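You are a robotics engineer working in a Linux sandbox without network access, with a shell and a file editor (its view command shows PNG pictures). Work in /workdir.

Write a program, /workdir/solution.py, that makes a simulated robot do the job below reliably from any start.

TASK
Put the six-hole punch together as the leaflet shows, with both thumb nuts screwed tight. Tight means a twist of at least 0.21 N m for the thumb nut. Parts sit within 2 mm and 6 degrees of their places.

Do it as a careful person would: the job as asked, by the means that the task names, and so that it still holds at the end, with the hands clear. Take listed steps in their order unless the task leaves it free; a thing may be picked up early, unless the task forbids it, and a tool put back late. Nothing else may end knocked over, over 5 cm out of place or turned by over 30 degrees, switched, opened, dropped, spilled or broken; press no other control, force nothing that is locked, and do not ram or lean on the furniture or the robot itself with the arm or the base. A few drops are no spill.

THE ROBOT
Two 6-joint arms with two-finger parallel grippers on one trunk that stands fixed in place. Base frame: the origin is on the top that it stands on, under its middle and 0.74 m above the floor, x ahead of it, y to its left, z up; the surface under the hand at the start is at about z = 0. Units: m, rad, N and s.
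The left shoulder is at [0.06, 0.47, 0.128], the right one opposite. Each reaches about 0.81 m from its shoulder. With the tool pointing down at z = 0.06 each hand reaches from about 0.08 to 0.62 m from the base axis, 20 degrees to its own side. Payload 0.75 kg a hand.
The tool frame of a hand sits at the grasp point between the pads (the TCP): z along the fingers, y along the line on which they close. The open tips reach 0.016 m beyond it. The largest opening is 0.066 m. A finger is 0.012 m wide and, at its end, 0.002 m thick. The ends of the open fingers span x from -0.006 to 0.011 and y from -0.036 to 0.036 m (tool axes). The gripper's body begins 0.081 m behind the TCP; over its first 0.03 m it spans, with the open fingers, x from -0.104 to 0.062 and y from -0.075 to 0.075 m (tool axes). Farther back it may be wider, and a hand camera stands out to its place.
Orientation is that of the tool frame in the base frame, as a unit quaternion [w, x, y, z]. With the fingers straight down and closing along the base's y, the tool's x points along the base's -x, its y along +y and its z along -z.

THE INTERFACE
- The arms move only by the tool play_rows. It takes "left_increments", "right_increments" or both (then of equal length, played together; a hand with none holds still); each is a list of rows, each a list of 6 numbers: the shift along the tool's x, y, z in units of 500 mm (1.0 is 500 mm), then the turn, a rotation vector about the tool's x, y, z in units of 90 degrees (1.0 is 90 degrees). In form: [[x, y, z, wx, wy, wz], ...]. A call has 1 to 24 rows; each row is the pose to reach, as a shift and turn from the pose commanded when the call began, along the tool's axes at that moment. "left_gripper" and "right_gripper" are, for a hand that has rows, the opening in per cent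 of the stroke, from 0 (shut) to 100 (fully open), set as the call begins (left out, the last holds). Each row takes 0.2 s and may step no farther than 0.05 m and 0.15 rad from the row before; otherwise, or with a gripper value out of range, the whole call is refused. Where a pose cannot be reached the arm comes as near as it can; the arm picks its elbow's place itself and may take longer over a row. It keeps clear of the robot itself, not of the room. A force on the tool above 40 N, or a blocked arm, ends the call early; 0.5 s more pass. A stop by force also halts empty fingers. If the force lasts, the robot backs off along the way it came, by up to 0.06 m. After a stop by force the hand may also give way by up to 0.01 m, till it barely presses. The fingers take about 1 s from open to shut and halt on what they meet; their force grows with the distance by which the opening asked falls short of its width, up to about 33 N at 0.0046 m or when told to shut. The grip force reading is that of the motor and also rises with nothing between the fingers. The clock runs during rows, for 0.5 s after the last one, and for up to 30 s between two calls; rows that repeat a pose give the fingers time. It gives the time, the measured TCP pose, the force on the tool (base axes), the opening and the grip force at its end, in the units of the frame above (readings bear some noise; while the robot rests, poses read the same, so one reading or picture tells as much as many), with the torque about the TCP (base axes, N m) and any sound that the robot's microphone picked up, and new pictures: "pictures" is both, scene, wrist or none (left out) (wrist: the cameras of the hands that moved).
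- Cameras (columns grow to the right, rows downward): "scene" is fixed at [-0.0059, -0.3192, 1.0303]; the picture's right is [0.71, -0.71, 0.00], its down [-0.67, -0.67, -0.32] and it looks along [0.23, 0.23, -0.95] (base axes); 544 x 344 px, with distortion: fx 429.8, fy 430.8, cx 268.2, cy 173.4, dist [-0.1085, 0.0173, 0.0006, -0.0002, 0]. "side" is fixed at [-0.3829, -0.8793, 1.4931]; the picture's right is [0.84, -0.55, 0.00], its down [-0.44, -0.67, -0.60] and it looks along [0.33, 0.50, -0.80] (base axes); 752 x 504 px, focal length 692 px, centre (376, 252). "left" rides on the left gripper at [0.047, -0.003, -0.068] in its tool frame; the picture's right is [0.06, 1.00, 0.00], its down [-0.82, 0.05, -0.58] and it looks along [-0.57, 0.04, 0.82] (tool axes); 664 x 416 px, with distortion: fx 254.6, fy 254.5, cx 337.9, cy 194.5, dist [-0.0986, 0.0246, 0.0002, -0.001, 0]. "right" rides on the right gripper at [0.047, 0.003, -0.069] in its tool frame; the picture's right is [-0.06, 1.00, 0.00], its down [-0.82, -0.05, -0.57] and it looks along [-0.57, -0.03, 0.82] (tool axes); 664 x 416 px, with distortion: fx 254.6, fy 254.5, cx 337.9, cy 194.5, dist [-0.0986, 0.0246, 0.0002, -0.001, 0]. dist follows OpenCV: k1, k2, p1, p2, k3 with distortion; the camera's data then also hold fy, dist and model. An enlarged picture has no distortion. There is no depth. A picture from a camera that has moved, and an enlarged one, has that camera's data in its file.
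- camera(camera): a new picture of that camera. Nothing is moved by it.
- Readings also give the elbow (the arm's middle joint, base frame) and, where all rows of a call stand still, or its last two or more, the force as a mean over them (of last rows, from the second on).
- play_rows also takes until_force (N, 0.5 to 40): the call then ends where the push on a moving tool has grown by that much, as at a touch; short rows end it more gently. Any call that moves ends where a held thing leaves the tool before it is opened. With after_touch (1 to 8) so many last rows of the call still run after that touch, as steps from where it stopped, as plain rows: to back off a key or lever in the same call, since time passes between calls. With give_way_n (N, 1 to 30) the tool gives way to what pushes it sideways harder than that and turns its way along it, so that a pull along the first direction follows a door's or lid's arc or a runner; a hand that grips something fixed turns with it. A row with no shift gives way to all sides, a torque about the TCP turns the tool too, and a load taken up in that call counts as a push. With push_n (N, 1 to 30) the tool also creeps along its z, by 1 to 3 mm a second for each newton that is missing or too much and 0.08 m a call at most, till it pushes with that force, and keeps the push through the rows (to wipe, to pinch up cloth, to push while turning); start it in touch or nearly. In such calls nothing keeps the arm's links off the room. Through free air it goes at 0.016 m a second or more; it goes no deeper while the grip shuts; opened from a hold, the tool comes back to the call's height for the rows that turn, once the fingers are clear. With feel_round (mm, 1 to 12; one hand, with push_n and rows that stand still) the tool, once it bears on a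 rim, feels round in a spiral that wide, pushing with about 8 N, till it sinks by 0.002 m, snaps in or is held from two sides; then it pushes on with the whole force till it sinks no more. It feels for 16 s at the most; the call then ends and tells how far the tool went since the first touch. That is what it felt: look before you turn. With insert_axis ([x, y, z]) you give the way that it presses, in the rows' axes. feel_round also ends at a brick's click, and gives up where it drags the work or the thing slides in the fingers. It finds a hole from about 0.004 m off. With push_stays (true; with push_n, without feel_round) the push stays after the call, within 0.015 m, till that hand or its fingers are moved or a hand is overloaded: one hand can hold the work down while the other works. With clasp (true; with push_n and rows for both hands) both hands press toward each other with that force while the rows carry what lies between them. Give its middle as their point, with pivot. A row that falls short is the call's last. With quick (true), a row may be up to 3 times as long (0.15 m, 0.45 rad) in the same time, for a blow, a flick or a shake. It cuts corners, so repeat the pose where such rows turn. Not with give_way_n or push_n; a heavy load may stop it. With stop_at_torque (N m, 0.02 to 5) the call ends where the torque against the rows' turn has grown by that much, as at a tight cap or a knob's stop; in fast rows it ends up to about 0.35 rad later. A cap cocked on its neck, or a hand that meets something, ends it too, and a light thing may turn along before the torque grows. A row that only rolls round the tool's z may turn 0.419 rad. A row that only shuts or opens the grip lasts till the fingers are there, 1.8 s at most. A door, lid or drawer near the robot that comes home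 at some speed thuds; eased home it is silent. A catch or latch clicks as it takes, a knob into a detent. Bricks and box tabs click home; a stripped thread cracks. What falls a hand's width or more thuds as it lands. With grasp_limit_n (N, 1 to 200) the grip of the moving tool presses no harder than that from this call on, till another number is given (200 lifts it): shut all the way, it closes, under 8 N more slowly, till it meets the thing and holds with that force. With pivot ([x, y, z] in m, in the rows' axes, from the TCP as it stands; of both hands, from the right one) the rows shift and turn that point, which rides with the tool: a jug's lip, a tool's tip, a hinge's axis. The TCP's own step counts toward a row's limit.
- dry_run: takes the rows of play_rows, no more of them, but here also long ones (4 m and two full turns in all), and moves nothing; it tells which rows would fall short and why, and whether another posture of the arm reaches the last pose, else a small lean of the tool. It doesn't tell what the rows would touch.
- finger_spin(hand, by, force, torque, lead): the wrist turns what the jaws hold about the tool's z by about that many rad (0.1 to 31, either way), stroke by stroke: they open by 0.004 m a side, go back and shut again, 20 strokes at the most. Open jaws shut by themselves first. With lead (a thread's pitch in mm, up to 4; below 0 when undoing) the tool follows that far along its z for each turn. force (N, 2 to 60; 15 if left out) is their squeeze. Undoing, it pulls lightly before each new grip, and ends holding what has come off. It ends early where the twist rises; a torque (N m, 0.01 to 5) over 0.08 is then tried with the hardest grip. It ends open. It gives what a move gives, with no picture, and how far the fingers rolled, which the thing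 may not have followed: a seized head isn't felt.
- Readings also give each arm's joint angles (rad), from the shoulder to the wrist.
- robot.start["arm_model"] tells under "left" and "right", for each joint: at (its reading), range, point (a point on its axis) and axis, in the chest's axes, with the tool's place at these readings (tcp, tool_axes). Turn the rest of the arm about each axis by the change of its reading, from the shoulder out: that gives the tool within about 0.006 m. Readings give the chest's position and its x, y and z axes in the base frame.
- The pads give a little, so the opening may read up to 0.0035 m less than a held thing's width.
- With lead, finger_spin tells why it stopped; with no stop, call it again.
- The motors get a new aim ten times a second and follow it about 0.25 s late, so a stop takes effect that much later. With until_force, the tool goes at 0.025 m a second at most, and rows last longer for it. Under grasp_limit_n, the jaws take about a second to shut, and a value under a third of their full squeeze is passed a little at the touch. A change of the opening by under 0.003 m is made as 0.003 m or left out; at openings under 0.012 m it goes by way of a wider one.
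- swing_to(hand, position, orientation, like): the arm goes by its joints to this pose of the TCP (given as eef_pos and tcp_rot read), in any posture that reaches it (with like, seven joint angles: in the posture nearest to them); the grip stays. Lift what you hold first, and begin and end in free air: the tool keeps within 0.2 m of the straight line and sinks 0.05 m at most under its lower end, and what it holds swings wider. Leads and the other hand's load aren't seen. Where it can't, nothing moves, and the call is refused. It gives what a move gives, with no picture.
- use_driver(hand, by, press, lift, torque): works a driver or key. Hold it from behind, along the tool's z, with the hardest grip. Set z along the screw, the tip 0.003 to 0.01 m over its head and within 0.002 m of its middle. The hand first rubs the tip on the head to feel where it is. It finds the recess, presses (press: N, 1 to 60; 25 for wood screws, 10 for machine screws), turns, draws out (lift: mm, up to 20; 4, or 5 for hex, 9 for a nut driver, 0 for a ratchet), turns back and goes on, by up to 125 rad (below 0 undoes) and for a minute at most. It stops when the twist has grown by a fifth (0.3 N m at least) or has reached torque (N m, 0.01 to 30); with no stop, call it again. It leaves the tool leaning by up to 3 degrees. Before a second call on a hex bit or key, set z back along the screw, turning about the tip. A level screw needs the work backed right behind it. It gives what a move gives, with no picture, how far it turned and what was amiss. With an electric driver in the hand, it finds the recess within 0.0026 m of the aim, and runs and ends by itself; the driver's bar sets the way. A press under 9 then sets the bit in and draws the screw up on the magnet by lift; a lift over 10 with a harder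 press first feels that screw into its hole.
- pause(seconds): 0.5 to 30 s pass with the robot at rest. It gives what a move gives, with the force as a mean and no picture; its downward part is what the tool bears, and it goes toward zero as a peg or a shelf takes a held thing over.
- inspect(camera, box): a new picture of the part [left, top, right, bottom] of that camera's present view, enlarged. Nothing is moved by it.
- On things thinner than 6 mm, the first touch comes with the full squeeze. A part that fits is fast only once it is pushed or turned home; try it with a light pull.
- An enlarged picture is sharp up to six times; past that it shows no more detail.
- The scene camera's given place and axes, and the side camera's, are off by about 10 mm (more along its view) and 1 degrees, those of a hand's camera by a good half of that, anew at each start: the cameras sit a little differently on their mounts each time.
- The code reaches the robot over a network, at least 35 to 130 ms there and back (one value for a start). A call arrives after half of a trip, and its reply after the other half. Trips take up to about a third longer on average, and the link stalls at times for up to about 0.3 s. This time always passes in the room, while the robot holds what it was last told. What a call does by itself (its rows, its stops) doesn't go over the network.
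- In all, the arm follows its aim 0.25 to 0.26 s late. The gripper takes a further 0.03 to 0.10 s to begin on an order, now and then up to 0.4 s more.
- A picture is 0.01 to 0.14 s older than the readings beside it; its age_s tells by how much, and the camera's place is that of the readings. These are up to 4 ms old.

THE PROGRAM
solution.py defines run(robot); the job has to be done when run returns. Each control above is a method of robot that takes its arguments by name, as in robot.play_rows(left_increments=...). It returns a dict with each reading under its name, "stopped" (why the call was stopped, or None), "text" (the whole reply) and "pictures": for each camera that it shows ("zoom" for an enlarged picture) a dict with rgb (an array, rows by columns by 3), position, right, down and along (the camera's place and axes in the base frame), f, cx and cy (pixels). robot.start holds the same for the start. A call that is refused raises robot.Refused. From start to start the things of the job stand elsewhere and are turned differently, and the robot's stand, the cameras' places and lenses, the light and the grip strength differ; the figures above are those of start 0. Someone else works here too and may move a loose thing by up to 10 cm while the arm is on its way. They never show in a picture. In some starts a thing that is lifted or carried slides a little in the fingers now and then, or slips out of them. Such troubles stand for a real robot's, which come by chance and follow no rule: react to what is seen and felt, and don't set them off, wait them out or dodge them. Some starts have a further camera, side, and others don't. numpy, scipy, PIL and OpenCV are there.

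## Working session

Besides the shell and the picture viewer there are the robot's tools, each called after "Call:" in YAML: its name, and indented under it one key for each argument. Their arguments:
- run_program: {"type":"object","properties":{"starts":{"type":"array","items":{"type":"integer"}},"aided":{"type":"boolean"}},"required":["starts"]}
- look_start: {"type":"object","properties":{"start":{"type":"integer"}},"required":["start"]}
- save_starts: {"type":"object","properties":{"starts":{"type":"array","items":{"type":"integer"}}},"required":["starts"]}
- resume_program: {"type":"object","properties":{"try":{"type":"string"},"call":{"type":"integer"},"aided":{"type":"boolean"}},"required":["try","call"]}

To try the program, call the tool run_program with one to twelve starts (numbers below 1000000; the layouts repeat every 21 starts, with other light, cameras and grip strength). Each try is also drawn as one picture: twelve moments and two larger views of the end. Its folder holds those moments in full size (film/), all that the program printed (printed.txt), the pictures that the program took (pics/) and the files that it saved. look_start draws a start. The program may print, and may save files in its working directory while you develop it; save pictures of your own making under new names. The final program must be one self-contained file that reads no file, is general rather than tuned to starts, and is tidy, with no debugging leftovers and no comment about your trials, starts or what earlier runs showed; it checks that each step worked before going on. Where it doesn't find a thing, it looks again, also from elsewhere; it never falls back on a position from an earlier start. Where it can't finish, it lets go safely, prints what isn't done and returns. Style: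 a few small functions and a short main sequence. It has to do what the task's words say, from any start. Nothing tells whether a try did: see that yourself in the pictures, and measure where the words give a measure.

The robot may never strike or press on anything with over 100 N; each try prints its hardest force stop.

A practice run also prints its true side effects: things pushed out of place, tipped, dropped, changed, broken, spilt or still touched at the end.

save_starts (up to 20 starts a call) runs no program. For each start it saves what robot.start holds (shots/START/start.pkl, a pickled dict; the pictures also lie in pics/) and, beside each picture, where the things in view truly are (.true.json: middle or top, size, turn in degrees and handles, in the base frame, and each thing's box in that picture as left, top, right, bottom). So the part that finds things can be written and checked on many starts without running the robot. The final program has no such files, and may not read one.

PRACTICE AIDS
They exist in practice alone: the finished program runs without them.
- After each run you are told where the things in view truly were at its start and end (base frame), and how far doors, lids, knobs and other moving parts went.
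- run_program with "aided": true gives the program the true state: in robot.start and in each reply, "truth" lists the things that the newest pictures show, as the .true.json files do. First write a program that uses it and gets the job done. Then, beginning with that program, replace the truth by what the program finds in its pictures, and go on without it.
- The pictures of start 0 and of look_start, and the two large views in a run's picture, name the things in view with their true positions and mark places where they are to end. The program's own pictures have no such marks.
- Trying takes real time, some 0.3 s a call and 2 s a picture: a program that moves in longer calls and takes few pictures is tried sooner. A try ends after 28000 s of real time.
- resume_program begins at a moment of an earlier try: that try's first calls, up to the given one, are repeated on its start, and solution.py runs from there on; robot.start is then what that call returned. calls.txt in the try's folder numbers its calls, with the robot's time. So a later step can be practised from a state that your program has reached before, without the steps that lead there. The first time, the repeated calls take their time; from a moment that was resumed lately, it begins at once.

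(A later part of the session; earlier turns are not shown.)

```bash
cd /workdir; wc -l src/*.py; cat src/a_geometry.py src/b_vision.py
```

```text
  111 src/a_geometry.py
  233 src/b_vision.py
  187 src/c_parts.py
  199 src/d_arm.py
   93 src/e_scene.py
   55 src/f_calib.py
   73 src/g_plan.py
  221 src/h_bench.py
  445 src/i_job.py
 1617 total
"""Puts the six-hole punch together with two arms and their hand cameras.

Lengths are in mm and angles in rad; a pose is a 4 x 4 matrix in the base frame.
"""
from copy import copy
from dataclasses import dataclass
from functools import cached_property
from itertools import product

import cv2
import numpy as np
from numpy.linalg import inv, norm
from scipy.spatial.transform import Rotation

RANDOM = np.random.default_rng(0)
X, Y, Z = np.eye(3)


# ---------------------------------------------------------------- poses

def pose(rotation=np.eye(3), place=(0, 0, 0)):
    T = np.eye(4)
    T[:3, :3], T[:3, 3] = rotation, place
    return T


def shift(x=0, y=0, z=0):
    return pose(place=(x, y, z))


def turn(axis, angle):
    return pose(cv2.Rodrigues(axis * float(angle))[0])


def twist(v):
    return pose(cv2.Rodrigues(np.array(v[3:], float))[0], v[:3])


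def untwist(T):
    return np.r_[T[:3, 3], Rotation.from_matrix(T[:3, :3]).as_rotvec()]


def apply(T, points):
    return np.asarray(points) @ T[:3, :3].T + T[:3, 3]


def unit(v):
    return v / (norm(v, axis=-1, keepdims=True) + 1e-12)


def spread(*sigmas):
    return np.diag(np.square(sigmas)).astype(float)


def about(point, covariance):
    """The covariance of a twist, given that of one whose turns are about this point."""
    lever = np.eye(6)
    lever[:3, 3:] = np.cross(point, np.eye(3)).T
    return lever @ covariance @ lever.T


def downward(place, yaw, pitch=0, roll=0):
    """A tool pose with the fingers down; at yaw 0 the camera is on the robot's side of them."""
    return shift(*place) @ turn(Z, yaw) @ turn(Y, np.pi + pitch) @ turn(X, roll)


# ---------------------------------------------------------------- kinematics of one arm, from its shoulder

UPPER_ARM, FOREARM, HAND = np.array([59.55, 0, 300]), 300, 199.8
JOINT_AXES = (Z, Y, Y, Z, Y, Z)
LINKS = (0 * Z, UPPER_ARM, FOREARM * Z, 0 * Z, 0 * Z, HAND * Z)
LOWEST = np.array([-2.95, -1.7, .42, -2.9, .2, -2.95])
HIGHEST = np.array([2.95, 1.15, 2.95, 2.9, 2.1, 2.95])


def chain(q):
    """The frames at the shoulder and at the end of each link."""
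    frames = [np.eye(4)]
    for axis, angle, link in zip(JOINT_AXES, q, LINKS):
        rotation = cv2.Rodrigues(axis * angle)[0]
        frames.append(frames[-1] @ pose(rotation, rotation @ link))
    return frames


def jacobian(q):
    frames = chain(q)
    axes = np.array([f[:3, :3] @ axis for f, axis in zip(frames, JOINT_AXES)])
    levers = [frames[-1][:3, 3] - f[:3, 3] for f in frames[:6]]
    return np.vstack([np.cross(axes, levers).T, axes.T])


def inverse_kinematics(T):
    """Joint angles for a tool pose; not finite where it is out of reach."""
    wrist = T[:3, 3] - HAND * T[:3, 2]
    upper, crank = norm(UPPER_ARM), np.arctan2(UPPER_ARM[0], UPPER_ARM[2])
    cosine = (wrist @ wrist - upper ** 2 - FOREARM ** 2) / (2 * upper * FOREARM)
    if abs(cosine) > 1:
        return np.full(6, np.nan)
    bend = np.arccos(cosine)
    waist = np.arctan2(wrist[1], wrist[0])
    shoulder = (np.arctan2(norm(wrist[:2]), wrist[2]) - crank
                - np.arctan2(FOREARM * np.sin(bend), upper + FOREARM * cosine))
    M = (turn(Z, waist) @ turn(Y, shoulder + bend + crank)).T @ T
    return np.array([waist, shoulder, bend + crank, np.arctan2(M[1, 2], M[0, 2]),
                     np.arccos(np.clip(M[2, 2], -1, 1)), np.arctan2(M[2, 1], -M[2, 0])])


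def allowed(q):
    return bool(np.all((q > LOWEST) & (q < HIGHEST)))


# ---------------------------------------------------------------- pictures

class Picture:
    """A hand camera's picture with the joint angles and the opening at which it was taken."""

    def __init__(self, data, arm):
        self.rgb, self.arm, self.q, self.opening = data["rgb"], arm, arm.q, arm.opening
        self.focal = np.array([data["f"], data.get("fy", data["f"])])
        self.centre = np.array([data["cx"], data["cy"]]) - .5
        self.dist = data.get("dist", np.zeros(5))
        self.size = np.array(self.rgb.shape[1::-1])

    def camera(self):
        return self.arm.tool(self.q) @ self.arm.mount()

    def pixels(self, points):
        """Pixel positions of points given in the camera's frame."""
        xy = points[..., :2] / np.maximum(points[..., 2:], 2)
        k1, k2, p1, p2 = self.dist[:4]
        r2 = np.minimum(np.sum(xy * xy, -1, keepdims=True), 5)
        xy = xy * (1 + k1 * r2 + k2 * r2 * r2 + 2 * (xy @ [p2, p1])[..., None]) + r2 * [p2, p1]
        return self.centre + self.focal * xy

    def mask(self, outlines):
        """1 where none of these convex bodies (corner points in the camera's frame) hides the view."""
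        free = np.ones(self.size[::-1], np.uint8)
        for corners in outlines:
            uv = self.pixels(corners[corners[:, 2] > 2]).clip(-20000, 20000).astype(np.int32)
            if len(uv):
                cv2.fillConvexPoly(free, cv2.convexHull(uv), 0)
        return cv2.erode(free, np.ones((5, 5)), borderValue=0)

    def fingers(self):
        to_camera = inv(self.arm.mount())
        return [apply(to_camera, (part + Y * self.opening / 2) * [1, side, 1])
                for part in FINGER_PARTS for side in (1, -1)]

    def green(self, full):
        image = cv2.GaussianBlur(self.logarithmic(), (0, 0), .7)
        return ramp(image @ np.float32(GREEN) - .5 * np.maximum(image[..., 2] - image[..., 1], 0), full / 6, full)

    def coils_filled(self):
        """A copy that shows green springs as solid green, and nothing else."""
        gap = 1 + 2 * int(self.focal[0] / 90 + 1)
        green = cv2.morphologyEx(self.green(.3), cv2.MORPH_CLOSE, cv2.getStructuringElement(cv2.MORPH_ELLIPSE, (gap, gap)))
        filled = copy(self)
        filled.rgb = np.uint8(100 + green[..., None] * [-50, 50, 0])
        return filled

    def logarithmic(self):
        return np.log(self.rgb.astype(np.float32) + 12)

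    def linear(self):
        return cv2.GaussianBlur((self.rgb.astype(np.float32) / 255) ** 1.5, (0, 0), .7)


def ramp(values, low, high):
    return np.clip((values - low) / (high - low), 0, 1)


def sample(image, uv):
    uv = uv.astype(np.float32)
    return cv2.remap(image, uv[..., 0], uv[..., 1], cv2.INTER_LINEAR, borderMode=cv2.BORDER_REPLICATE)


# ---------------------------------------------------------------- edge models
# A model gives, for an eye point in the part's frame, rows of [point, tangent, colour]: seen from
# the eye, that colour is stronger on the left of the tangent than on its right. ANY suits bare steel.

LIGHT, COOL, ANY = np.array([.33, .33, .33]), np.array([-1., 0, 1]), np.zeros(3)
RED, GREEN, YELLOW = np.array([1., -1, 0]), np.array([-.8, 1, -.2]), np.array([.2, .6, -1.2])


def line(a, b, colour, count):
    a, b = np.array(a, float), np.array(b, float)
    steps = (np.arange(count)[:, None] + .5) / count
    return np.c_[a + (b - a) * steps, np.tile(np.r_[unit(b - a), colour], (count, 1))]


def arc(centre, radius, colour, count, middle=0, half=np.pi):
    a = middle + half * (2 * np.arange(count) + 1 - count) / count
    return np.c_[centre + radius * np.c_[np.cos(a), np.sin(a), 0 * a],
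                 -np.sin(a), np.cos(a), 0 * a, np.tile(colour, (count, 1))]


def block(eye, length, width, bottom, top, colour):
    """The outline of a box: the lower edges of the sides that face the eye, the upper ones of the others."""
    corners = np.array([[-1, -1, 0], [1, -1, 0], [1, 1, 0], [-1, 1, 0]]) * [length / 2, width / 2, 0]
    edges = []
    for a, b in zip(corners, np.roll(corners, -1, 0)):
        level = Z * (bottom if (eye - a) @ (a + b) > 0 else top)
        edges.append(line(a + level, b + level, colour, 4 + int(norm(b - a) / 8)))
    return np.vstack(edges)


def tube(eye, radius, bottom, top, colour, ends=(True, True)):
    """The outline of a cylinder on the z axis."""
    middle, half = np.arctan2(eye[1], eye[0]), np.arccos(min(1, radius / norm(eye[:2])))
    left, right = (radius * np.array([np.cos(a), np.sin(a), 0]) for a in (middle - half, middle + half))
    count = int(half * min(top - bottom, 16) / 2)
    edges = [line(right + Z * bottom, right + Z * top, colour, count), line(left + Z * top, left + Z * bottom, colour, count)]
    for z, facing, way, shown in ((bottom, eye[2] < bottom, 1, ends[0]), (top, eye[2] > top, -1, ends[1])):
        side, span = (middle + np.pi, np.pi - half) if facing else (middle, half)
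        edges.append(arc(Z * z, radius, colour * (-way if facing else way), int(span * 7) * shown, side, span))
    return np.vstack(edges)


def holes(places, z, radius, count=10):
    return np.vstack([arc([x, 0, z], radius, -LIGHT, count) for x in places])


@dataclass
class Fit:
    pose: np.ndarray
    information: np.ndarray
    quality: float


class Edges:
    """A model's edge points as one picture should show them, with their derivatives by the part's pose."""

    def __init__(self, picture, model, T, free):
        T = inv(picture.camera()) @ T
        edges = model(inv(T)[:3, 3])
        uv = picture.pixels(apply(T, edges[:, :3]))
        column, row = uv.clip(0, picture.size - 1).astype(int).T
        seen = free[row, column] > 0
        self.points, self.uv, self.colour, self.hidden = edges[seen, :3], uv[seen], edges[seen, 6:], np.sum(~seen)
        moved = [self.points + .01 * d for d in (X, Y, Z)]
        by_shift = np.stack([picture.pixels(apply(T, m)) - self.uv for m in moved], -1) / .01
        self.tangent = unit(np.einsum("nkp,np->nk", by_shift, edges[seen, 3:6]))
        self.normal = self.tangent @ [[0, 1], [-1, 0]]
        self.motion = np.concatenate([by_shift, np.cross(self.points[:, None], by_shift)], -1)
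        self.tolerance = 1 + .08 * picture.focal[0] / norm(apply(T, self.points), axis=1)
        self.slope = np.einsum("nk,nkp->np", self.normal, self.motion)

    def scatter(self, covariance):
        return np.sqrt(np.mean(np.einsum("np,pq,nq->n", self.slope, covariance, self.slope)))

    def agreement(self, image, twists, blur):
        """How well the blurred picture's gradients agree with the edges, for each of many small moves."""
        colours, which = np.unique(self.colour, axis=0, return_inverse=True)
        image = cv2.GaussianBlur(image, (0, 0), blur) @ np.float32([c if c.any() else LIGHT for c in colours]).T
        down, right = np.gradient(image, axis=(0, 1))
        uv = np.rint(self.uv + np.moveaxis(self.motion @ twists.T, -1, 0)).astype(int)
        at = uv[..., 1].clip(0, len(image) - 1), uv[..., 0].clip(0, image.shape[1] - 1), which.ravel()
        score = np.tanh(-14 * blur * (right[at] * self.normal[:, 0] + down[at] * self.normal[:, 1]))
        return np.where(self.colour.any(1), score, abs(score)).sum(1)

    def offsets(self, image, reach):
        """The distance along each normal to the nearest clear edge in the picture, and whether there is one."""
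        steps = np.arange(-reach - 1.5, reach + 1.6, .5)
        path = self.uv[:, None] + self.normal[:, None] * steps[:, None]
        profile = sum(sample(image, path + k * self.tangent[:, None]) for k in (-.8, 0, .8)) / 3
        change = (profile[:, :-2] - profile[:, 2:]) / (profile.mean((1, 2), keepdims=True) + .04)
        fall = np.where(self.colour.any(1)[:, None], np.einsum("nsc,nc->ns", change, self.colour), norm(change, axis=2) * .4)
        before, here, after, steps = fall[:, :-2], fall[:, 1:-1], fall[:, 2:], steps[2:-2]
        peaks = np.where((here >= before) & (here > after), here, 0)
        best = np.arange(len(fall)), np.argmax(peaks * np.exp(-.5 * (steps / reach) ** 2), 1)
        fine = (before[best] - after[best]) / (before[best] - 2 * here[best] + after[best] - 1e-9)
        return steps[best[1]] + .25 * fine.clip(-1, 1), peaks[best] > .025


def rough_fit(views, model, T, covariance):
    """Random search, from a blurred picture to a sharp one."""
    images = [picture.logarithmic() for picture, _ in views]
    for _ in range(7):
        seen = [(Edges(picture, model, T, free), image) for (picture, free), image in zip(views, images)]
        seen = [(edges, image) for edges, image in seen if len(edges.uv)]
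        scatter = max([edges.scatter(covariance) for edges, _ in seen], default=0)
        if scatter < 1.2:
            break
        twists = RANDOM.multivariate_normal(np.zeros(6), covariance, 1500)
        scores = sum(edges.agreement(image, twists, np.clip(scatter / 3, 1.2, 7)) for edges, image in seen)
        best = twists[np.argsort(-scores)[:24]]
        T, covariance = T @ twist(best[:5].mean(0)), np.cov(best.T) + covariance / 25
    return T


def fine_fit(views, model, T, guess, prior):
    images = [picture.linear() for picture, _ in views]
    for reach in (4.5, 3.5, 3, 2.5, 2, 2):
        information, pull, matches = np.zeros((6, 6)), prior @ untwist(inv(T) @ guess), []
        for (picture, free), image in zip(views, images):
            edges = Edges(picture, model, T, free)
            if len(edges.uv):
                offset, found = edges.offsets(image, round(reach * np.median(edges.tolerance)))
                misfit = offset / edges.tolerance
                weighted = edges.slope.T * found / (1 + (2.5 * misfit / reach) ** 2) ** 2 / (.7 * edges.tolerance) ** 2
                information, pull = information + weighted @ edges.slope, pull + weighted @ offset
                matches.extend(found & (abs(misfit) < 1))
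        T = T @ twist(np.linalg.solve(information + prior, pull))
    return Fit(T, information, np.sum(matches) / (len(matches) + 8))


def fit(pictures, model, guess, covariance, hidden_by=Picture.fingers, tries=3):
    """The pose near a guess at which a model's edges best match the pictures."""
    views, fits = [(picture, picture.mask(hidden_by(picture))) for picture in pictures], []
    while len(fits) < tries and all(f.quality < .8 for f in fits):
        fits.append(fine_fit(views, model, rough_fit(views, model, guess, covariance), guess, inv(covariance)))
    return max(fits, key=lambda f: f.quality)


def fit_coil(picture, guess, covariance, free):
    """The pose near a guess at which a drawing of a spring's wire best covers the green in a close picture."""
    turns = np.linspace(0, 7, 99)
    wire = np.c_[5.76 * np.cos(2 * np.pi * turns), 5.76 * np.sin(2 * np.pi * turns), np.interp(turns, (.55, 6.45), (.6, 19.4))]
    T = inv(picture.camera()) @ guess
    scale = 5 * apply(T, Z * 10)[2] / picture.focal[0]
    corner = picture.pixels(apply(T, Z * 10)) * scale - 90
    seen, free = (cv2.warpAffine(np.float32(image), np.c_[np.eye(2) * scale, -corner], (180, 180))
                  for image in (cv2.GaussianBlur(picture.green(.17), (0, 0), .4 / scale), free))

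    def drawn(v, phase):
        uv = picture.pixels(apply(T @ twist([*v[:5], 0]) @ turn(Z, phase + v[5]), wire)) * scale - corner
        fine = cv2.polylines(np.zeros((540, 540), np.uint8), [np.int32(48 * uv + 16)], False, 255, 16, shift=4)
        return cv2.resize(fine, (180, 180), interpolation=cv2.INTER_AREA) / np.float32(255)

    free = free * cv2.dilate(drawn(np.zeros(6), 0), np.ones((61, 61)))
    prior, steps, fits = inv(covariance + spread(0, 0, 0, 0, 0, .5)), np.array([.15, .15, .15, .012, .012, .05]), []
    for phase in np.arange(8) * np.pi / 4:
        v = np.zeros(6)
        for blur in (8, 8, 6, 4, 3, 2, 2, 1.3, 1, 1):
            gaps = np.array([cv2.GaussianBlur((seen - drawn(v + step, phase)) * free, (0, 0), blur)[::2, ::2].ravel()
                             for step in (0, *np.diag(steps))])
            slope = (gaps[0] - gaps[1:]) / steps[:, None]
            v = v + np.linalg.solve(slope @ slope.T + prior, slope @ gaps[0] - prior @ v)
        misfit = np.sum((free * (seen - drawn(v, phase))) ** 2)
        share = (np.sum(free * np.maximum(seen, drawn(v, phase))) - misfit) / (np.sum(free * np.maximum(seen, drawn(v, phase))) + 100)
        fits.append((misfit + 4 * v @ prior @ v, Fit(guess @ twist([*v[:5], 0]), slope @ slope.T, share ** 3)))
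    return min(fits, key=lambda option: option[0])[1]
```

```bash
cd /workdir; cat src/c_parts.py src/d_arm.py
```

```text
# ---------------------------------------------------------------- the gripper

# Convex pieces that cover one finger in the pictures; in the tool frame, y counted outward from its pad.
FINGER_PARTS = [np.array([[6.5, -.7, 17], [-3, -.7, 17], [10.5, 4, 13], [14.5, 14, -8], [14.5, -.5, -8],
                          [-17, 2, -22], [-17, 20, -22]]),
                np.array([[14.5, 14, -8], [14.5, 0, -8], [-17, 2, -22], [-22, 0, -60], [24, 30, -50],
                          [24, 45, -40], [16, 45, -22], [0, 45, -62]])]
PINCH = np.array([2, 0, 11])
SIGHT_LINE = np.linspace([14, 0, -10, 3], [38, 0, -52, 3], 8)  # balls between the camera and the pinch


def finger_edges(opening):
    edges = []
    for a, b in (((5, 0, 16.1), (-1, -.1, 16)), ((-2.63, .22, 13), (-14.5, 3.55, -20)),
                 ((13.12, 12.59, -8), (9.17, 3.62, 12))):
        a, b = a + Y * opening / 2, b + Y * opening / 2
        edges += [line(a, b, COOL / 2 - LIGHT, 20), line(b * [1, -1, 1], a * [1, -1, 1], COOL / 2 - LIGHT, 20)]
    return np.vstack(edges)


def gripper_balls(opening):
    """Rows of [centre, radius] that cover the fingers, the camera, the body and the wrist."""
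    balls = []
    for back in (0, 3, 7, 12, 18, 25, 33, 42, 52, 63, 75):
        front, rear = min(5 + back, 8.4 + .2 * back), -1 - .38 * back
        balls += [(x, side * (opening / 2 + y), 16 - back, .04 * back) for x in np.linspace(rear, front, 3)
                  for y in np.linspace(0, 2 + .44 * back, 2 + back // 20) for side in (1, -1)]
    balls += [(x, y, z, 8) for x, z in ((57, -63), (44, -72), (64, -74)) for y in (-16, 0, 16)]
    balls += [(x, y, -89, 10) for x in np.linspace(-98, 56, 12) for y in np.linspace(-69, 69, 11)]
    balls += [(x, y, -112, 15) for x, y in product((-92, -55, -18, 16, 50), (-63, -21, 21, 63))]
    return np.array(balls + [(0, 0, z, 55) for z in (-150, -200)])


# ---------------------------------------------------------------- the things

STUDS, POSTS = (-126, 126), (-83, 83)
PUNCHES = (-63.5, -44.5, -25.5, 25.5, 44.5, 63.5)
BOARD_SPOTS = list(product((0, 50), (-45, 0, 45)))
LEAN = turn(Y, np.radians(-60))


@dataclass(eq=False)
class Solid:
    """A box, or with a radius a cylinder, that stands upright in its frame."""
    frame: np.ndarray
    half: np.ndarray
    radius: float = 0

    @cached_property
    def bounds(self):
        return self.corners().min(0), self.corners().max(0)

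    def moved(self, T):
        return Solid(T @ self.frame, self.half, self.radius)

    def distance(self, points):
        beyond = abs(apply(inv(self.frame), points)) - self.half
        across = norm(np.maximum(beyond[..., :2], 0), axis=-1) + np.minimum(beyond[..., :2].max(-1), 0) - self.radius
        return np.hypot(np.maximum(across, 0), np.maximum(beyond[..., 2], 0)) + np.minimum(np.maximum(across, beyond[..., 2]), 0)

    def corners(self):
        rim = (arc(0 * Z, self.radius, ANY, 16)[:, :2] if self.radius else
               self.half[:2] * list(product(np.linspace(-1, 1, 2 + int(self.half[0] / 10)), (-1, 1))))
        return apply(self.frame, [(*xy, z) for xy in rim for z in (-self.half[2], self.half[2])])


def box(length, width, bottom, top, x=0):
    return Solid(shift(x, 0, (bottom + top) / 2), np.array([length, width, top - bottom]) / 2)


def cylinder(radius, bottom, top, x=0, y=0):
    return Solid(shift(x, y, (bottom + top) / 2), Z * (top - bottom) / 2, radius)


@dataclass(eq=False)
class Kind:
    """A sort of thing. Its frame lies in the middle of its underside, x along a bar and z along a round part."""
    name: str
    solids: list
    edges: callable
    likeness: callable
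    spot: tuple      # length, width and height of what shows from above; a round spot has no length
    grip: tuple = ()  # width between the pads, and height of the pinch

    @property
    def round(self):
        return self.spot[0] == 0


def grey(cool, green, light):
    return ramp(cool, .15, .3) * ramp(cool, .85, .65)


def steel(cool, green, light):
    return ramp(cool, .05, .45) * ramp(green, .12, .06)


def red(cool, green, light):
    return ramp(green, -.12, -.25)


def pale_wood(cool, green, light):
    return ramp(light, 0, .3) * ramp(green, 0, .03)


def ring(eye, inner, outer, bottom, top):
    face = Z * (top if eye[2] > (bottom + top) / 2 else bottom)
    return np.vstack([tube(eye, outer, bottom, top, ANY, (eye[2] > bottom, eye[2] < top)),
                      arc(face, outer, ANY, 36), arc(face, inner, ANY, 24)])


def pin_edges(eye):
    shank, shoulder = 29.5 - max(0, eye[2] - 30) / norm(eye[:2]) * np.array([4.6, 3.2])
    return np.vstack([tube(eye, 7, 30, 39.1, ANY), arc(Z * 40, 6.15, ANY, 28 * (eye[2] > 45)),
                      tube(eye, 2.6, 0, np.clip(shank, 1, 20), ANY, (True, False)),
                      tube(eye, 4, 23, max(shoulder, 23), ANY, (False, False))])


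def post_edges(eye, x):
    return np.vstack([tube(eye - X * x, 4, 20, 55, ANY, (False, False)), arc(Z * 59, 2.8, ANY, 12)]) + x * np.eye(9)[0]


FOOT = Kind("foot", [box(310, 86, 0, 16), *(cylinder(4, 16, 58, x) for x in STUDS)],
            lambda eye: np.vstack([block(eye, 309, 85, 2.4, 16, COOL), block(eye, 145, 9, 16.9, 16.9, -LIGHT)]),
            grey, (310, 86, 16))
DIE = Kind("die plate", [box(284, 30, 0, 6)],
           lambda eye: np.vstack([block(eye, 284, 30.1, 6, 6, (COOL + LIGHT) / 2), holes(STUDS, 6, 4.2, 14), holes(PUNCHES, 6, 2.6)]),
           grey, (284, 30, 14), (30, 5.5))
GUIDE = Kind("guide bar", [box(284, 30, 0, 14), *(cylinder(4, 14, 59, x) for x in POSTS)],
             lambda eye: np.vstack([block(eye, 284, 29.8, .1, 13.9, COOL), holes(STUDS, 14, 4.4, 14), holes(PUNCHES, 11, 3),
                                    *(arc([x, 0, 14], 7.05, ANY, 12) for x in PUNCHES), *(post_edges(eye, x) for x in POSTS)]),
             lambda cool, green, light: ramp(cool, .65, .9), (284, 30, 20), (30, 6.5))
PRESS = Kind("press bar", [box(190, 26, 0, 12), cylinder(20, 12, 35)],
             lambda eye: np.vstack([block(eye, 190, 25.8, .2, 11.8, RED), holes(POSTS, 12, 4.5, 14)]),
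             red, (190, 26, 18), (40, 26))
COLLAR = Kind("spacer collar", [cylinder(11, 0, 8)], lambda eye: ring(eye, 4.4, 11, 0, 8), steel, (0, 22, 8), (22, 6.5))
NUT = Kind("thumb nut", [cylinder(14, 0, 15)], lambda eye: ring(eye, 4.35, 13.6, 5, 15),
           lambda cool, green, light: ramp(cool, -.2, -.4) * ramp(green, -.05, .05), (0, 28, 12), (28, 11))
SPRING = Kind("spring", [cylinder(6.5, 0, 20)], lambda eye: tube(eye, 6.21, .7, 19.3, GREEN),
              lambda cool, green, light: ramp(green, .1, .25) * ramp(cool, -.2, 0), (0, 14, 10), (13, 13))
PIN = Kind("pin", [cylinder(7, 30, 40), cylinder(2.6, 0, 30)], pin_edges, steel, (0, 13, 40), (14, 35))
PEG_BOARD = Kind("peg board", [box(150, 140, 0, 6), box(95, 140, 0, 10, 27.5), cylinder(3.5, 0, 12, -51, -35),
                               *(cylinder(3.5, 0, 17, *spot) for spot in BOARD_SPOTS)],
                 lambda eye: block(eye, 150, 140, 6, 8, LIGHT), pale_wood, (150, 140, 8))
PIN_BLOCK = Kind("pin block", [box(150, 140, 0, 6), box(95, 140, 0, 22, 27.5), cylinder(3.5, 0, 12, -51, 35)],
                 lambda eye: np.vstack([block(eye - X * 27.5, 95, 140, 22, 22, LIGHT) + 27.5 * np.eye(9)[0],
                                        *(arc([*spot, 22], 3.2, -LIGHT, 10) for spot in BOARD_SPOTS)]),
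                 pale_wood, (150, 140, 14))


def leaflet_edges(eye):
    """The dark panel with the view from above, and the red bar in it."""
    edges = np.vstack([block(eye, 50, 183, 0, 0, -LIGHT), block(eye, 15, 112, 0, 0, RED)])
    return np.c_[apply(LEAN @ shift(52.5), edges[:, :3]) - X * 26, apply(LEAN, edges[:, 3:6]), edges[:, 6:]]


LEAFLET = Kind("leaflet", [box(400, 424, -200, 1, 200).moved(shift(-26, 101) @ LEAN)], leaflet_edges,
               red, (112, 16, 45))

ROBOT_BODY = [cylinder(52, 0, 42), cylinder(47, 0, 75), cylinder(32, 0, 120), cylinder(18, 0, 900),
              *(cylinder(radius, 0, top, 60, y) for y in (470, -470) for radius, top in ((110, 10), (82, 48), (78, 170))),
              *(box(160, 110, 0, 75, -40).moved(shift(y=y)) for y in (470, -470))]


@dataclass(eq=False)
class Thing:
    kind: Kind
    pose: np.ndarray
    quality: float = 1
    fitted: bool = False
    tight: bool = False

    @property
    def upright(self):
        return self.pose[2, 2] > .7

    @property
    def middle(self):
        return apply(self.pose, Z * self.kind.solids[0].bounds[1][2] / 2)

    def solids(self):
        return [solid.moved(self.pose) for solid in self.kind.solids]

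    def corners(self):
        return np.vstack([solid.corners() for solid in self.solids()])


# ---------------------------------------------------------------- an arm

ERROR_SIGMAS = np.r_[.03, .02, .02, .07, .03, .05, 6, 6, 6, .012, .012, .012, 2.5, 2.5, 2.5, .003, .003, .003]
ROW_UNITS = np.r_[500, 500, 500, np.full(3, np.pi / 2)]
SOFTNESS = np.array([.7, .7, 1.5, 2.5, 2.5, 2.5]) / 1000


class Setback(Exception):
    """Something did not go as planned."""


TROUBLES = (Setback, ValueError)  # the second comes of a fit that finds nothing to hold on to


def slack(q):
    """How far each joint sags from its command, and how far round that its friction holds it."""
    elbow, wrist = (frame[:2, 3] @ [np.cos(q[0]), np.sin(q[0])] for frame in chain(q)[2:4])
    sag = .003 + 18e-6 * elbow + 35e-6 * wrist
    return np.array([0, sag, .005, 0, .001, 0]), np.array([.003, .8 * sag, .007, .0035, .0035, .004])


def between(a, b, step=40):
    """Joint angles from a on to b, so many that the tool moves by a step at most from one to the next."""
    motions = np.array([jacobian(a + (b - a) * t) @ (b - a) for t in np.linspace(0, 1, 5)])
    count = int(max(norm(motions[:, :3], axis=1).max(), norm(motions[:, 3:], axis=1).max() * 320) / step) + 1
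    return [a + (b - a) * (k + 1) / count for k in range(count)]


class Arm:
    """One arm. Its errors are six joint offsets, the twist of its camera's mount and that of its base."""

    def __init__(self, robot, side):
        self.robot, self.side = robot, side
        self.sign = 1 if side == "left" else -1
        self.shoulder = shift(60, 470 * self.sign, 128)
        self.errors = np.zeros(18)
        self.read(robot.start)
        self.command = self.q
        data = robot.start["pictures"][side]
        self.lens = Picture(data, self)
        camera = pose(np.c_[data["right"], data["down"], data["along"]], np.array(data["position"]) * 1000)
        self.given_mount = twist(untwist(inv(self.tool(self.q)) @ camera))

    def tool(self, q):
        return self.shoulder @ twist(self.errors[12:]) @ chain(q + self.errors[:6])[-1]

    def mount(self):
        return self.given_mount @ twist(self.errors[6:12])

    def joints(self, T):
        return inverse_kinematics(inv(self.shoulder @ twist(self.errors[12:])) @ T) - self.errors[:6]

    def read(self, reply):
        """Takes in a reply; the coarse joint readings are refined by the finer pose reading."""
        self.opening, self.moment = reply[self.side + "_grip_width"] * 1000, reply[self.side + "_moment"][2]
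        angles = np.array(reply[self.side + "_joint angles"])[[0, 1, 3, 4, 5, 6]]
        q = angles * [-self.sign, 1, 1, -self.sign, 1, -self.sign]
        T = self.shoulder @ chain(q)[-1]
        rotation = Rotation.from_quat(np.roll(reply[self.side + "_tcp_rot"], -1))
        gap = np.r_[np.array(reply[self.side + "_eef_pos"]) * 1000 - T[:3, 3],
                    (rotation * Rotation.from_matrix(T[:3, :3].T)).as_rotvec()]
        weights = 1 / np.r_[.05, .05, .05, 8e-4, 8e-4, 8e-4]
        rows = np.vstack([jacobian(q) * weights[:, None], np.eye(6) / 6e-4])
        self.q = q + np.linalg.lstsq(rows, np.r_[gap * weights, np.zeros(6)], rcond=None)[0]
        return reply

    def rows(self, path):
        origin, rows = inv(chain(self.command)[-1]), [np.zeros(6)]
        for q in path:
            row = untwist(origin @ chain(q)[-1])
            rows.append(min(row, row - np.r_[0, 0, 0, 2 * np.pi * unit(row[3:])], key=lambda r: norm(r - rows[-1])))
        return {self.side + "_increments": (rows[1:] / ROW_UNITS).tolist()}

    def reaches(self, goals):
        """Whether the robot agrees to go through these joint angles; it keeps a distance from its own body."""
        path = [a + (b - a) * k / 4 for a, b in zip([self.command, *goals], goals) for k in (1, 2, 3, 4)]
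        try:
            return "short" not in self.robot.dry_run(**self.rows(path))["text"]
        except self.robot.Refused:
            return True

    def play(self, commands, opening=None, step=40, **options):
        """Commands these joint angles one after the other; tells whether a twist that was waited for ended it."""
        path = [q for a, b in zip([self.command, *commands], commands) for q in between(a, b, step)]
        if opening is not None:
            options[self.side + "_gripper"] = float(np.clip(opening / .66, 0, 100))
        for piece in (path[k:k + 24] for k in range(0, len(path), 24)):
            try:
                stopped = self.read(self.robot.play_rows(**self.rows(piece), **options))["stopped"]
            except self.robot.Refused as refusal:
                stopped = f"refused: {refusal}"
            self.command = piece[-1]
            if stopped and "stop_at_torque" in options and "torque" in stopped:
                self.swing(np.r_[self.command[:5], self.q[5]])
                return True
            if stopped:
                self.swing(self.q - slack(self.q)[0])
                raise Setback(f"the {self.side} arm was {stopped}")
        return False

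    def roll(self, angle, opening=None, step=125, **options):
        """Gives the fingers a moment and turns the last joint alone to this angle."""
        return self.play([self.command, self.command, np.r_[self.command[:5], angle]], opening, step, **options)

    def swing(self, command):
        """Gives the command outright, where rows give it only as a change."""
        T = self.shoulder @ chain(command)[-1]
        like = np.insert(command * [-self.sign, 1, 1, -self.sign, 1, -self.sign], 2, 0)
        self.command = command
        try:
            self.read(self.robot.swing_to(hand=self.side, position=(T[:3, 3] / 1000).tolist(), like=like.tolist(),
                                          orientation=np.roll(Rotation.from_matrix(T[:3, :3]).as_quat(), 1).tolist()))
        except self.robot.Refused:
            self.command = self.q - slack(self.q)[0]

    def catch_up(self):
        """Repeats the command outright if the joints are farther from it than their friction explains."""
        sag, friction = slack(self.q)
        if np.any(abs(self.q - self.command - sag) > friction + .008):
            self.swing(self.command)

    def follow(self, goals, extra=0, **options):
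        """Goes through joint goals, leading each joint by its friction, and rests without that lead."""
        commands = []
        for last, goal in zip([self.q, *goals], goals):
            sag, friction = slack(goal)
            lead = friction * np.tanh((goal - last) / SOFTNESS) + extra - sag
            commands += [last + lead, goal + lead]
        self.play([*commands, commands[-1], commands[-1], goal - sag], **options)

    def glide(self, T, step=8, **options):
        """Moves the tool along a straight line."""
        start = self.tool(self.q)
        way = untwist(inv(start) @ T)
        count = 1 + int(norm(way[:3]) / 20)
        goals = [self.joints(start @ twist(way * (k + 1) / count)) for k in range(count)]
        if not np.isfinite(goals).all():
            raise Setback("a pose is out of reach")
        self.follow(goals, step=step, **options)

    def settle(self, T, tolerances, point=PINCH, hovering=False):
        """Nudges the joints till a point of the tool is where pose T has it, or hovers where the shoulder alone takes it there."""
        goal, extra = self.joints(T), np.zeros((2, 6))
        motion = jacobian(goal)
        motion[:3] += np.cross(motion[3:].T, T[:3, :3] @ point).T
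        if hovering:
            motion = motion - np.outer(motion[:, 1], motion[2] / motion[2, 1])
        motion = motion / np.array(tolerances)[:, None]
        misses = 0
        for _ in range(7):
            before, error = self.q, motion @ (goal - self.q)
            misses = (misses + 1) * (abs(error[:3] * tolerances[:3]).max() > 3)
            note("    err", error)  # DEV
            if abs(error).max() < 1:
                return
            if misses > 2:
                raise Setback(f"the {self.side} hand is blocked")
            step = np.linalg.lstsq(np.vstack([motion, np.eye(6) / .005]), np.r_[error, np.zeros(6)], rcond=None)[0]
            way, pushed = (np.int_(step > 0), np.arange(6)), np.tanh(abs(step) / SOFTNESS)
            self.follow([before + step], extra[way] * pushed)
            extra[way] = np.clip(extra[way] + .7 * pushed * (before + step - self.q), -.015, .015)

    def dipped(self, drop):
        """The joint angles at which the shoulder alone has lowered the tool so far."""
        return self.q - np.eye(6)[1] * drop / jacobian(self.q)[2, 1]

    def rise(self, height):
        """Goes straight up, or as straight as the reach allows."""
        T = self.tool(self.q)
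        if allowed(self.joints(shift(z=height) @ T)):
            self.glide(shift(z=height) @ T)
        else:
            self.follow([self.dipped(-height)], step=8)

    def sway(self, goal, swing):
        """Goes slowly to a joint goal while the three wrist joints circle by these angles."""
        sag, friction = slack(goal)
        lead = friction * np.tanh((goal - self.q) / SOFTNESS) * [1, .6, 1, 1, 1, 1] - sag
        t = np.linspace(0, 1, 22)[:, None]
        path = self.q + t * (goal - self.q) + lead
        path[:, 3:] += swing * np.sin(2 * np.pi * t * [4, 4, 5.5] + [0, np.pi / 2, 0])
        self.play([*path, goal + lead, goal - sag])

    def grip(self, opening, **options):
        self.play([self.command] * 4, opening, **options)

    def look(self, points=None):
        """A picture: of the whole view, or enlarged round these points."""
        if points is None:
            return Picture(self.robot.camera(camera=self.side)["pictures"][self.side], self)
        uv = self.lens.pixels(apply(inv(self.tool(self.q) @ self.mount()), points))
        half = np.clip(max((np.ptp(uv, axis=0) + 40) / self.lens.size), .2, 1) * self.lens.size / 2
        middle = np.clip((uv.min(0) + uv.max(0)) / 2, half, self.lens.size - half)
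        return self.zoom(np.r_[middle - half, middle + half])

    def zoom(self, frame):
        return Picture(self.robot.inspect(camera=self.side, box=[int(v) for v in frame])["pictures"]["zoom"], self)
```

```bash
cd /workdir; cat src/e_scene.py src/f_calib.py src/g_plan.py
```

```text
# ---------------------------------------------------------------- finding things on the table

TABLE = np.array([[-110, -540], [610, 560]])


def table_grid(step, region=TABLE):
    return np.stack(np.meshgrid(*(np.arange(a, b, step) for a, b in region.T), [0.], indexing="ij"), -1)[:, :, 0]


def wood_colour(pictures):
    pixels = np.vstack([p.logarithmic()[::8, ::8][p.mask(p.fingers())[::8, ::8] > 0] for p in pictures])
    chroma = pixels @ np.array([COOL, [-.5, 1, -.5]]).T
    return np.median(chroma[chroma[:, 0] < np.percentile(chroma[:, 0], 70)], axis=0)


def colours(picture, free):
    """Coolness, greenness and lightness of each pixel, against the wood of the table."""
    image = cv2.GaussianBlur(picture.logarithmic(), (0, 0), 1) @ np.float32([COOL, [-.5, 1, -.5], LIGHT]).T
    return image - np.float32([*picture.arm.wood, np.median(image[::4, ::4, 2][free[::4, ::4] > 0])])


def top_view(pictures, likeness, grid):
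    """The mean likeness of the grid's points in the pictures that show them, and how well they are shown."""
    total, shown = np.zeros((2, *grid.shape[:2]), np.float32)
    for picture in pictures:
        points, free = apply(inv(picture.camera()), grid).astype(np.float32), picture.mask(picture.fingers())
        uv = picture.pixels(points)
        weight = sample(free, uv) * (points[..., 2] > 20) * picture.focal[0] / norm(points, axis=-1)
        total += weight * sample(likeness(*np.moveaxis(colours(picture, free), -1, 0)), uv)
        shown += weight
    return total / (shown + 1e-6), ramp(shown, 0, .5)


def candidates(pictures, kind, grid, count, lying=False):
    """Poses on the grid at which a spot of the kind's colour and shape stands out most from its surroundings."""
    (length, width, height), step = kind.spot, grid[1, 0, 0] - grid[0, 0, 0]
    image, shown = top_view(pictures, kind.likeness, grid + Z * (10 if lying else height))
    reach = step * int((max(length, width) / 2 + 25) / step)
    offsets = table_grid(step, np.array([[-reach, -reach], [reach + 1, reach + 1]]))
    found = []
    for yaw in [0] if kind.round else np.arange(-np.pi / 2, np.pi / 2, 10 / length):
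        outside = (norm(offsets, axis=-1) - width / 2 if kind.round else
                   np.max(abs(apply(turn(Z, -yaw), offsets))[..., :2] - [length / 2, width / 2], -1))
        means = []
        for zone in ((outside < 0) & (outside > -20), (outside > 2) & (outside < min(12, width / 2))):
            total, seen = (cv2.filter2D(m, -1, np.float32(zone / zone.sum()), borderType=cv2.BORDER_CONSTANT)
                           for m in (image * shown, shown))
            means.append(total / (seen + .15))
        score = means[0] - means[1]
        peaks = (score == cv2.dilate(score, np.ones((9, 9)))) & (score > max(.08, score.max() / 8))
        found += [(value, yaw, place) for value, place in zip(score[peaks], grid[peaks])]
    chosen = []
    for _, yaw, place in sorted(found, key=lambda f: -f[0]):
        if len(chosen) < count and all(norm(T[:3, 3] - place) > max(12, width * .8) for T in chosen):
            chosen.append(shift(*place) @ turn(Z, yaw))
    return chosen


def best_views(pictures, kind, T, count=3):
    def worth(picture):
        edges = Edges(picture, kind.edges, T, picture.mask(picture.fingers()))
        return len(edges.uv) ** 2 / (len(edges.uv) + edges.hidden) * picture.focal[0] / norm(picture.camera()[:3, 3] - T[:3, 3])
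    scored = sorted(((worth(picture), picture) for picture in pictures), key=lambda s: -s[0])
    return [picture for value, picture in scored[:count] if value > 0]


def fit_kind(pictures, kind, guess, covariance, **options):
    if kind is SPRING:
        pictures = [picture.coils_filled() for picture in pictures]
    return fit(pictures, kind.edges, guess, covariance, **options)


def identify(pictures, kind, T):
    """The best fit of a thing of this kind that stands near T."""
    if kind in (PEG_BOARD, PIN_BLOCK, LEAFLET):
        quarters = (1, 3) if kind is LEAFLET else range(4)
        T = max((T @ turn(Z, k * np.pi / 2) for k in quarters), key=lambda option: option[0, 0])
        return fit_kind(best_views(pictures, kind, T), kind, T, spread(6, 6, 1, .002, .002, .05))
    if kind.round:
        return fit_kind(best_views(pictures, kind, T), kind, T, spread(2, 2, 1.5, .01, .01, .001), tries=2)
    T, doubt = (T, spread(5, 4, 1, .005, .005, .02)) if kind is FOOT else (T @ shift(z=8), spread(5, 4, 5, .01, .04, .02))
    return fit_kind(best_views(pictures, kind, T, 4), kind, T, doubt)


def identify_lying(pictures, kind, T):
    """The best fit of a spring that lies at T, or of a pin whose head lies there."""
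    slope, middle, sweep = (.15, 33, 2 * np.pi) if kind is PIN else (0, 10, np.pi)
    poses = [T @ turn(Z, yaw) @ shift(z=kind.grip[0] / 2) @ turn(Y, np.pi / 2 - slope) @ shift(z=-middle)
             for yaw in np.arange(0, sweep, np.pi / 6)]
    views, doubt = best_views(pictures, kind, poses[0]), about(Z * middle, spread(1, 2.5, 2.5, .2, .02, .001))
    return max((fit_kind(views, kind, L, doubt, tries=1) for L in poses), key=lambda f: f.quality)


# ---------------------------------------------------------------- self-calibration

class Calibration:
    """Finds the arms' errors, and the poses of things at rest, from sightings in many pictures."""

    def __init__(self, arms, poses):
        self.arms, self.poses, self.sightings = arms, poses, []
        self.adjust()

    def predict(self, picture, thing):
        """A thing's pose before the camera (thing None: the fingers), and its derivative by the unknowns."""
        arm = picture.arm

        def seen():
            return inv(arm.mount()) if thing is None else inv(picture.camera()) @ self.poses[thing]

        now, errors, derivative = seen(), arm.errors, np.zeros((6, 36 + 6 * len(self.poses)))
        for k, step in enumerate(np.eye(18) * 1e-4):
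            arm.errors = errors + step
            derivative[:, 18 * self.arms.index(arm) + k] = untwist(inv(now) @ seen()) / 1e-4
        arm.errors = errors
        if thing is not None:
            derivative[:, 36 + 6 * thing:42 + 6 * thing] = np.eye(6)
        return now, derivative

    def sight(self, picture, model, thing=None):
        """Looks for a thing in a picture, as far round as the unknowns allow; tells whether it was seen."""
        now, derivative = self.predict(picture, thing)
        covariance = 2 * derivative @ self.covariance @ derivative.T + spread(1.5, 1.5, 1.5, .008, .008, .008)
        found = fit([picture], model, picture.camera() @ now, covariance, *([] if thing is not None else [lambda p: []]))
        if found.quality > .6:
            weight = found.information @ inv(3 * np.eye(6) + spread(.2, .2, .2, 7e-4, 7e-4, 7e-4) @ found.information)
            self.sightings.append((picture, thing, inv(picture.camera()) @ found.pose, weight))
        return found.quality > .6

    def adjust(self):
        """Robust least squares. The first thing lies flat on the table and so fixes the heights."""
        sigmas = np.r_[ERROR_SIGMAS, ERROR_SIGMAS, 15, 15, .2, 1e-3, 1e-3, .05, np.tile([5, 5, 5, .03, .03, .03], len(self.poses) - 1)]
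        for _ in range(3):
            wanted = np.zeros(len(sigmas))
            wanted[:36] = -np.concatenate([arm.errors for arm in self.arms])
            wanted[38:41] = -self.poses[0][2, 3], *np.cross(Z, self.poses[0][2, :3])[:2]
            matrix, pull = np.diag(sigmas ** -2), wanted / sigmas ** 2
            for picture, thing, seen, weight in self.sightings:
                now, derivative = self.predict(picture, thing)
                gap = untwist(inv(now) @ seen)
                weighted = derivative.T @ weight / np.sqrt(1 + gap @ weight @ gap / 10)
                matrix, pull = matrix + weighted @ derivative, pull + weighted @ gap
            self.covariance = inv(matrix)
            step = self.covariance @ pull
            for arm, change in zip(self.arms, step[:36].reshape(2, 18)):
                arm.errors = arm.errors + change
            self.poses = [T @ twist(change) for T, change in zip(self.poses, step[36:].reshape(-1, 6))]


# ---------------------------------------------------------------- planning

def clearance(T, balls, solids):
    """The least distance between balls that ride with a tool at T and the solids."""
    points = apply(T, balls[:, :3])
    low, high = points.min(0) - 60, points.max(0) + 60
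    near = (s for s in solids if np.all(s.bounds[0] < high) and np.all(s.bounds[1] > low))
    return min([np.min(points[:, 2] - balls[:, 3]) + 5, *(np.min(s.distance(points) - balls[:, 3]) for s in near)])


def grasp(kind, pitch):
    """The tool's pose in the frame of a part that it holds; a nut has to sit on the wrist's axis."""
    return downward(Z * kind.grip[1], 0, pitch) @ shift(*-PINCH * [kind is not NUT, 1, 1])


def symmetries(kind, upright=True):
    """Turns of a part's frame that leave the part as it is."""
    turns = [turn(Z, yaw) for yaw in np.linspace(0, 2 * np.pi, 24 if kind.round and upright else 2, endpoint=False)]
    if upright or kind is PIN:
        return turns
    return turns + [S @ shift(z=2 * kind.solids[0].half[2]) @ turn(X, np.pi) for S in turns]


def merit(arm, T, rise, balls, solids):
    """How well the arm can come down on a tool pose from so far above it."""
    low, high = arm.joints(T), arm.joints(shift(z=rise) @ T)
    if not (allowed(low) and allowed(high)) or T[2, 2] > -.4:
        return -np.inf
    gap = clearance(T, balls, solids)
    strain = 4 * max(0, .8 - high[2]) + 3 * max(0, .5 - low[4]) + 2 * max(0, abs(low[5]) - 2.3) + .15 * abs(low[5]) + .5 * abs(low[3])
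    return min(gap, 5) + 3 * min(gap, 0) - strain - norm(T[:2, 3] - arm.shoulder[:2, 3]) / 150


def raised(arm, q, rise):
    """The same posture with the wrist swung up round the shoulder, which is always in reach."""
    T, wrist = arm.tool(q), chain(q)[3][:3, 3]
    inward = np.sqrt(max(wrist @ wrist - (wrist[2] + rise) ** 2, 0)) - norm(wrist[:2])
    return arm.joints(shift(*unit(wrist[:2]) * inward * (q[2] < 1), rise) @ T)


def routes(arm, goal):
    """Ways to a joint goal as lists of waypoints, the low and short ones first."""
    for height, detour in product((0, 90, 125, 170, 230), (None, 300, 400)):
        ends = [raised(arm, q, max(0, height - arm.tool(q)[2, 3])) for q in (arm.q, goal)]
        if detour:
            middle = arm.tool((ends[0] + ends[1]) / 2)
            middle[:3, 3] = detour - 50, arm.sign * (550 - detour), max(height, middle[2, 3])
            ends.insert(1, arm.joints(middle))
        if all(allowed(q) for q in ends[:-1] if q is not ends[0]) and np.isfinite(ends).all():
            yield ends + [goal]


def route(arm, goal, balls, solids):
    """The first way that keeps well clear, or else the clearest."""
    ends = [arm.tool(q) for q in (arm.q, goal)]
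    tight = [clearance(T, balls, solids) for T in ends]
    best, most = None, -np.inf
    for waypoints in routes(arm, goal):
        spare = np.inf
        for T in (arm.tool(q) for a, b in zip([arm.q, *waypoints], waypoints) for q in between(a, b, 15)):
            needed = min(22, *(gap - 2 + .3 * norm((T - end)[:2] @ [[90, 0], [0, 0], [0, 0], [0, 1]]) for gap, end in zip(tight, ends)))
            spare = min(spare, clearance(T, balls, solids) - needed)
            if spare < most:
                break
        if spare > most:
            best, most = waypoints, spare
        if most > 0:
            break
    if most < -18:
        raise Setback(f"the {arm.side} arm has no clear way")
    return best
```

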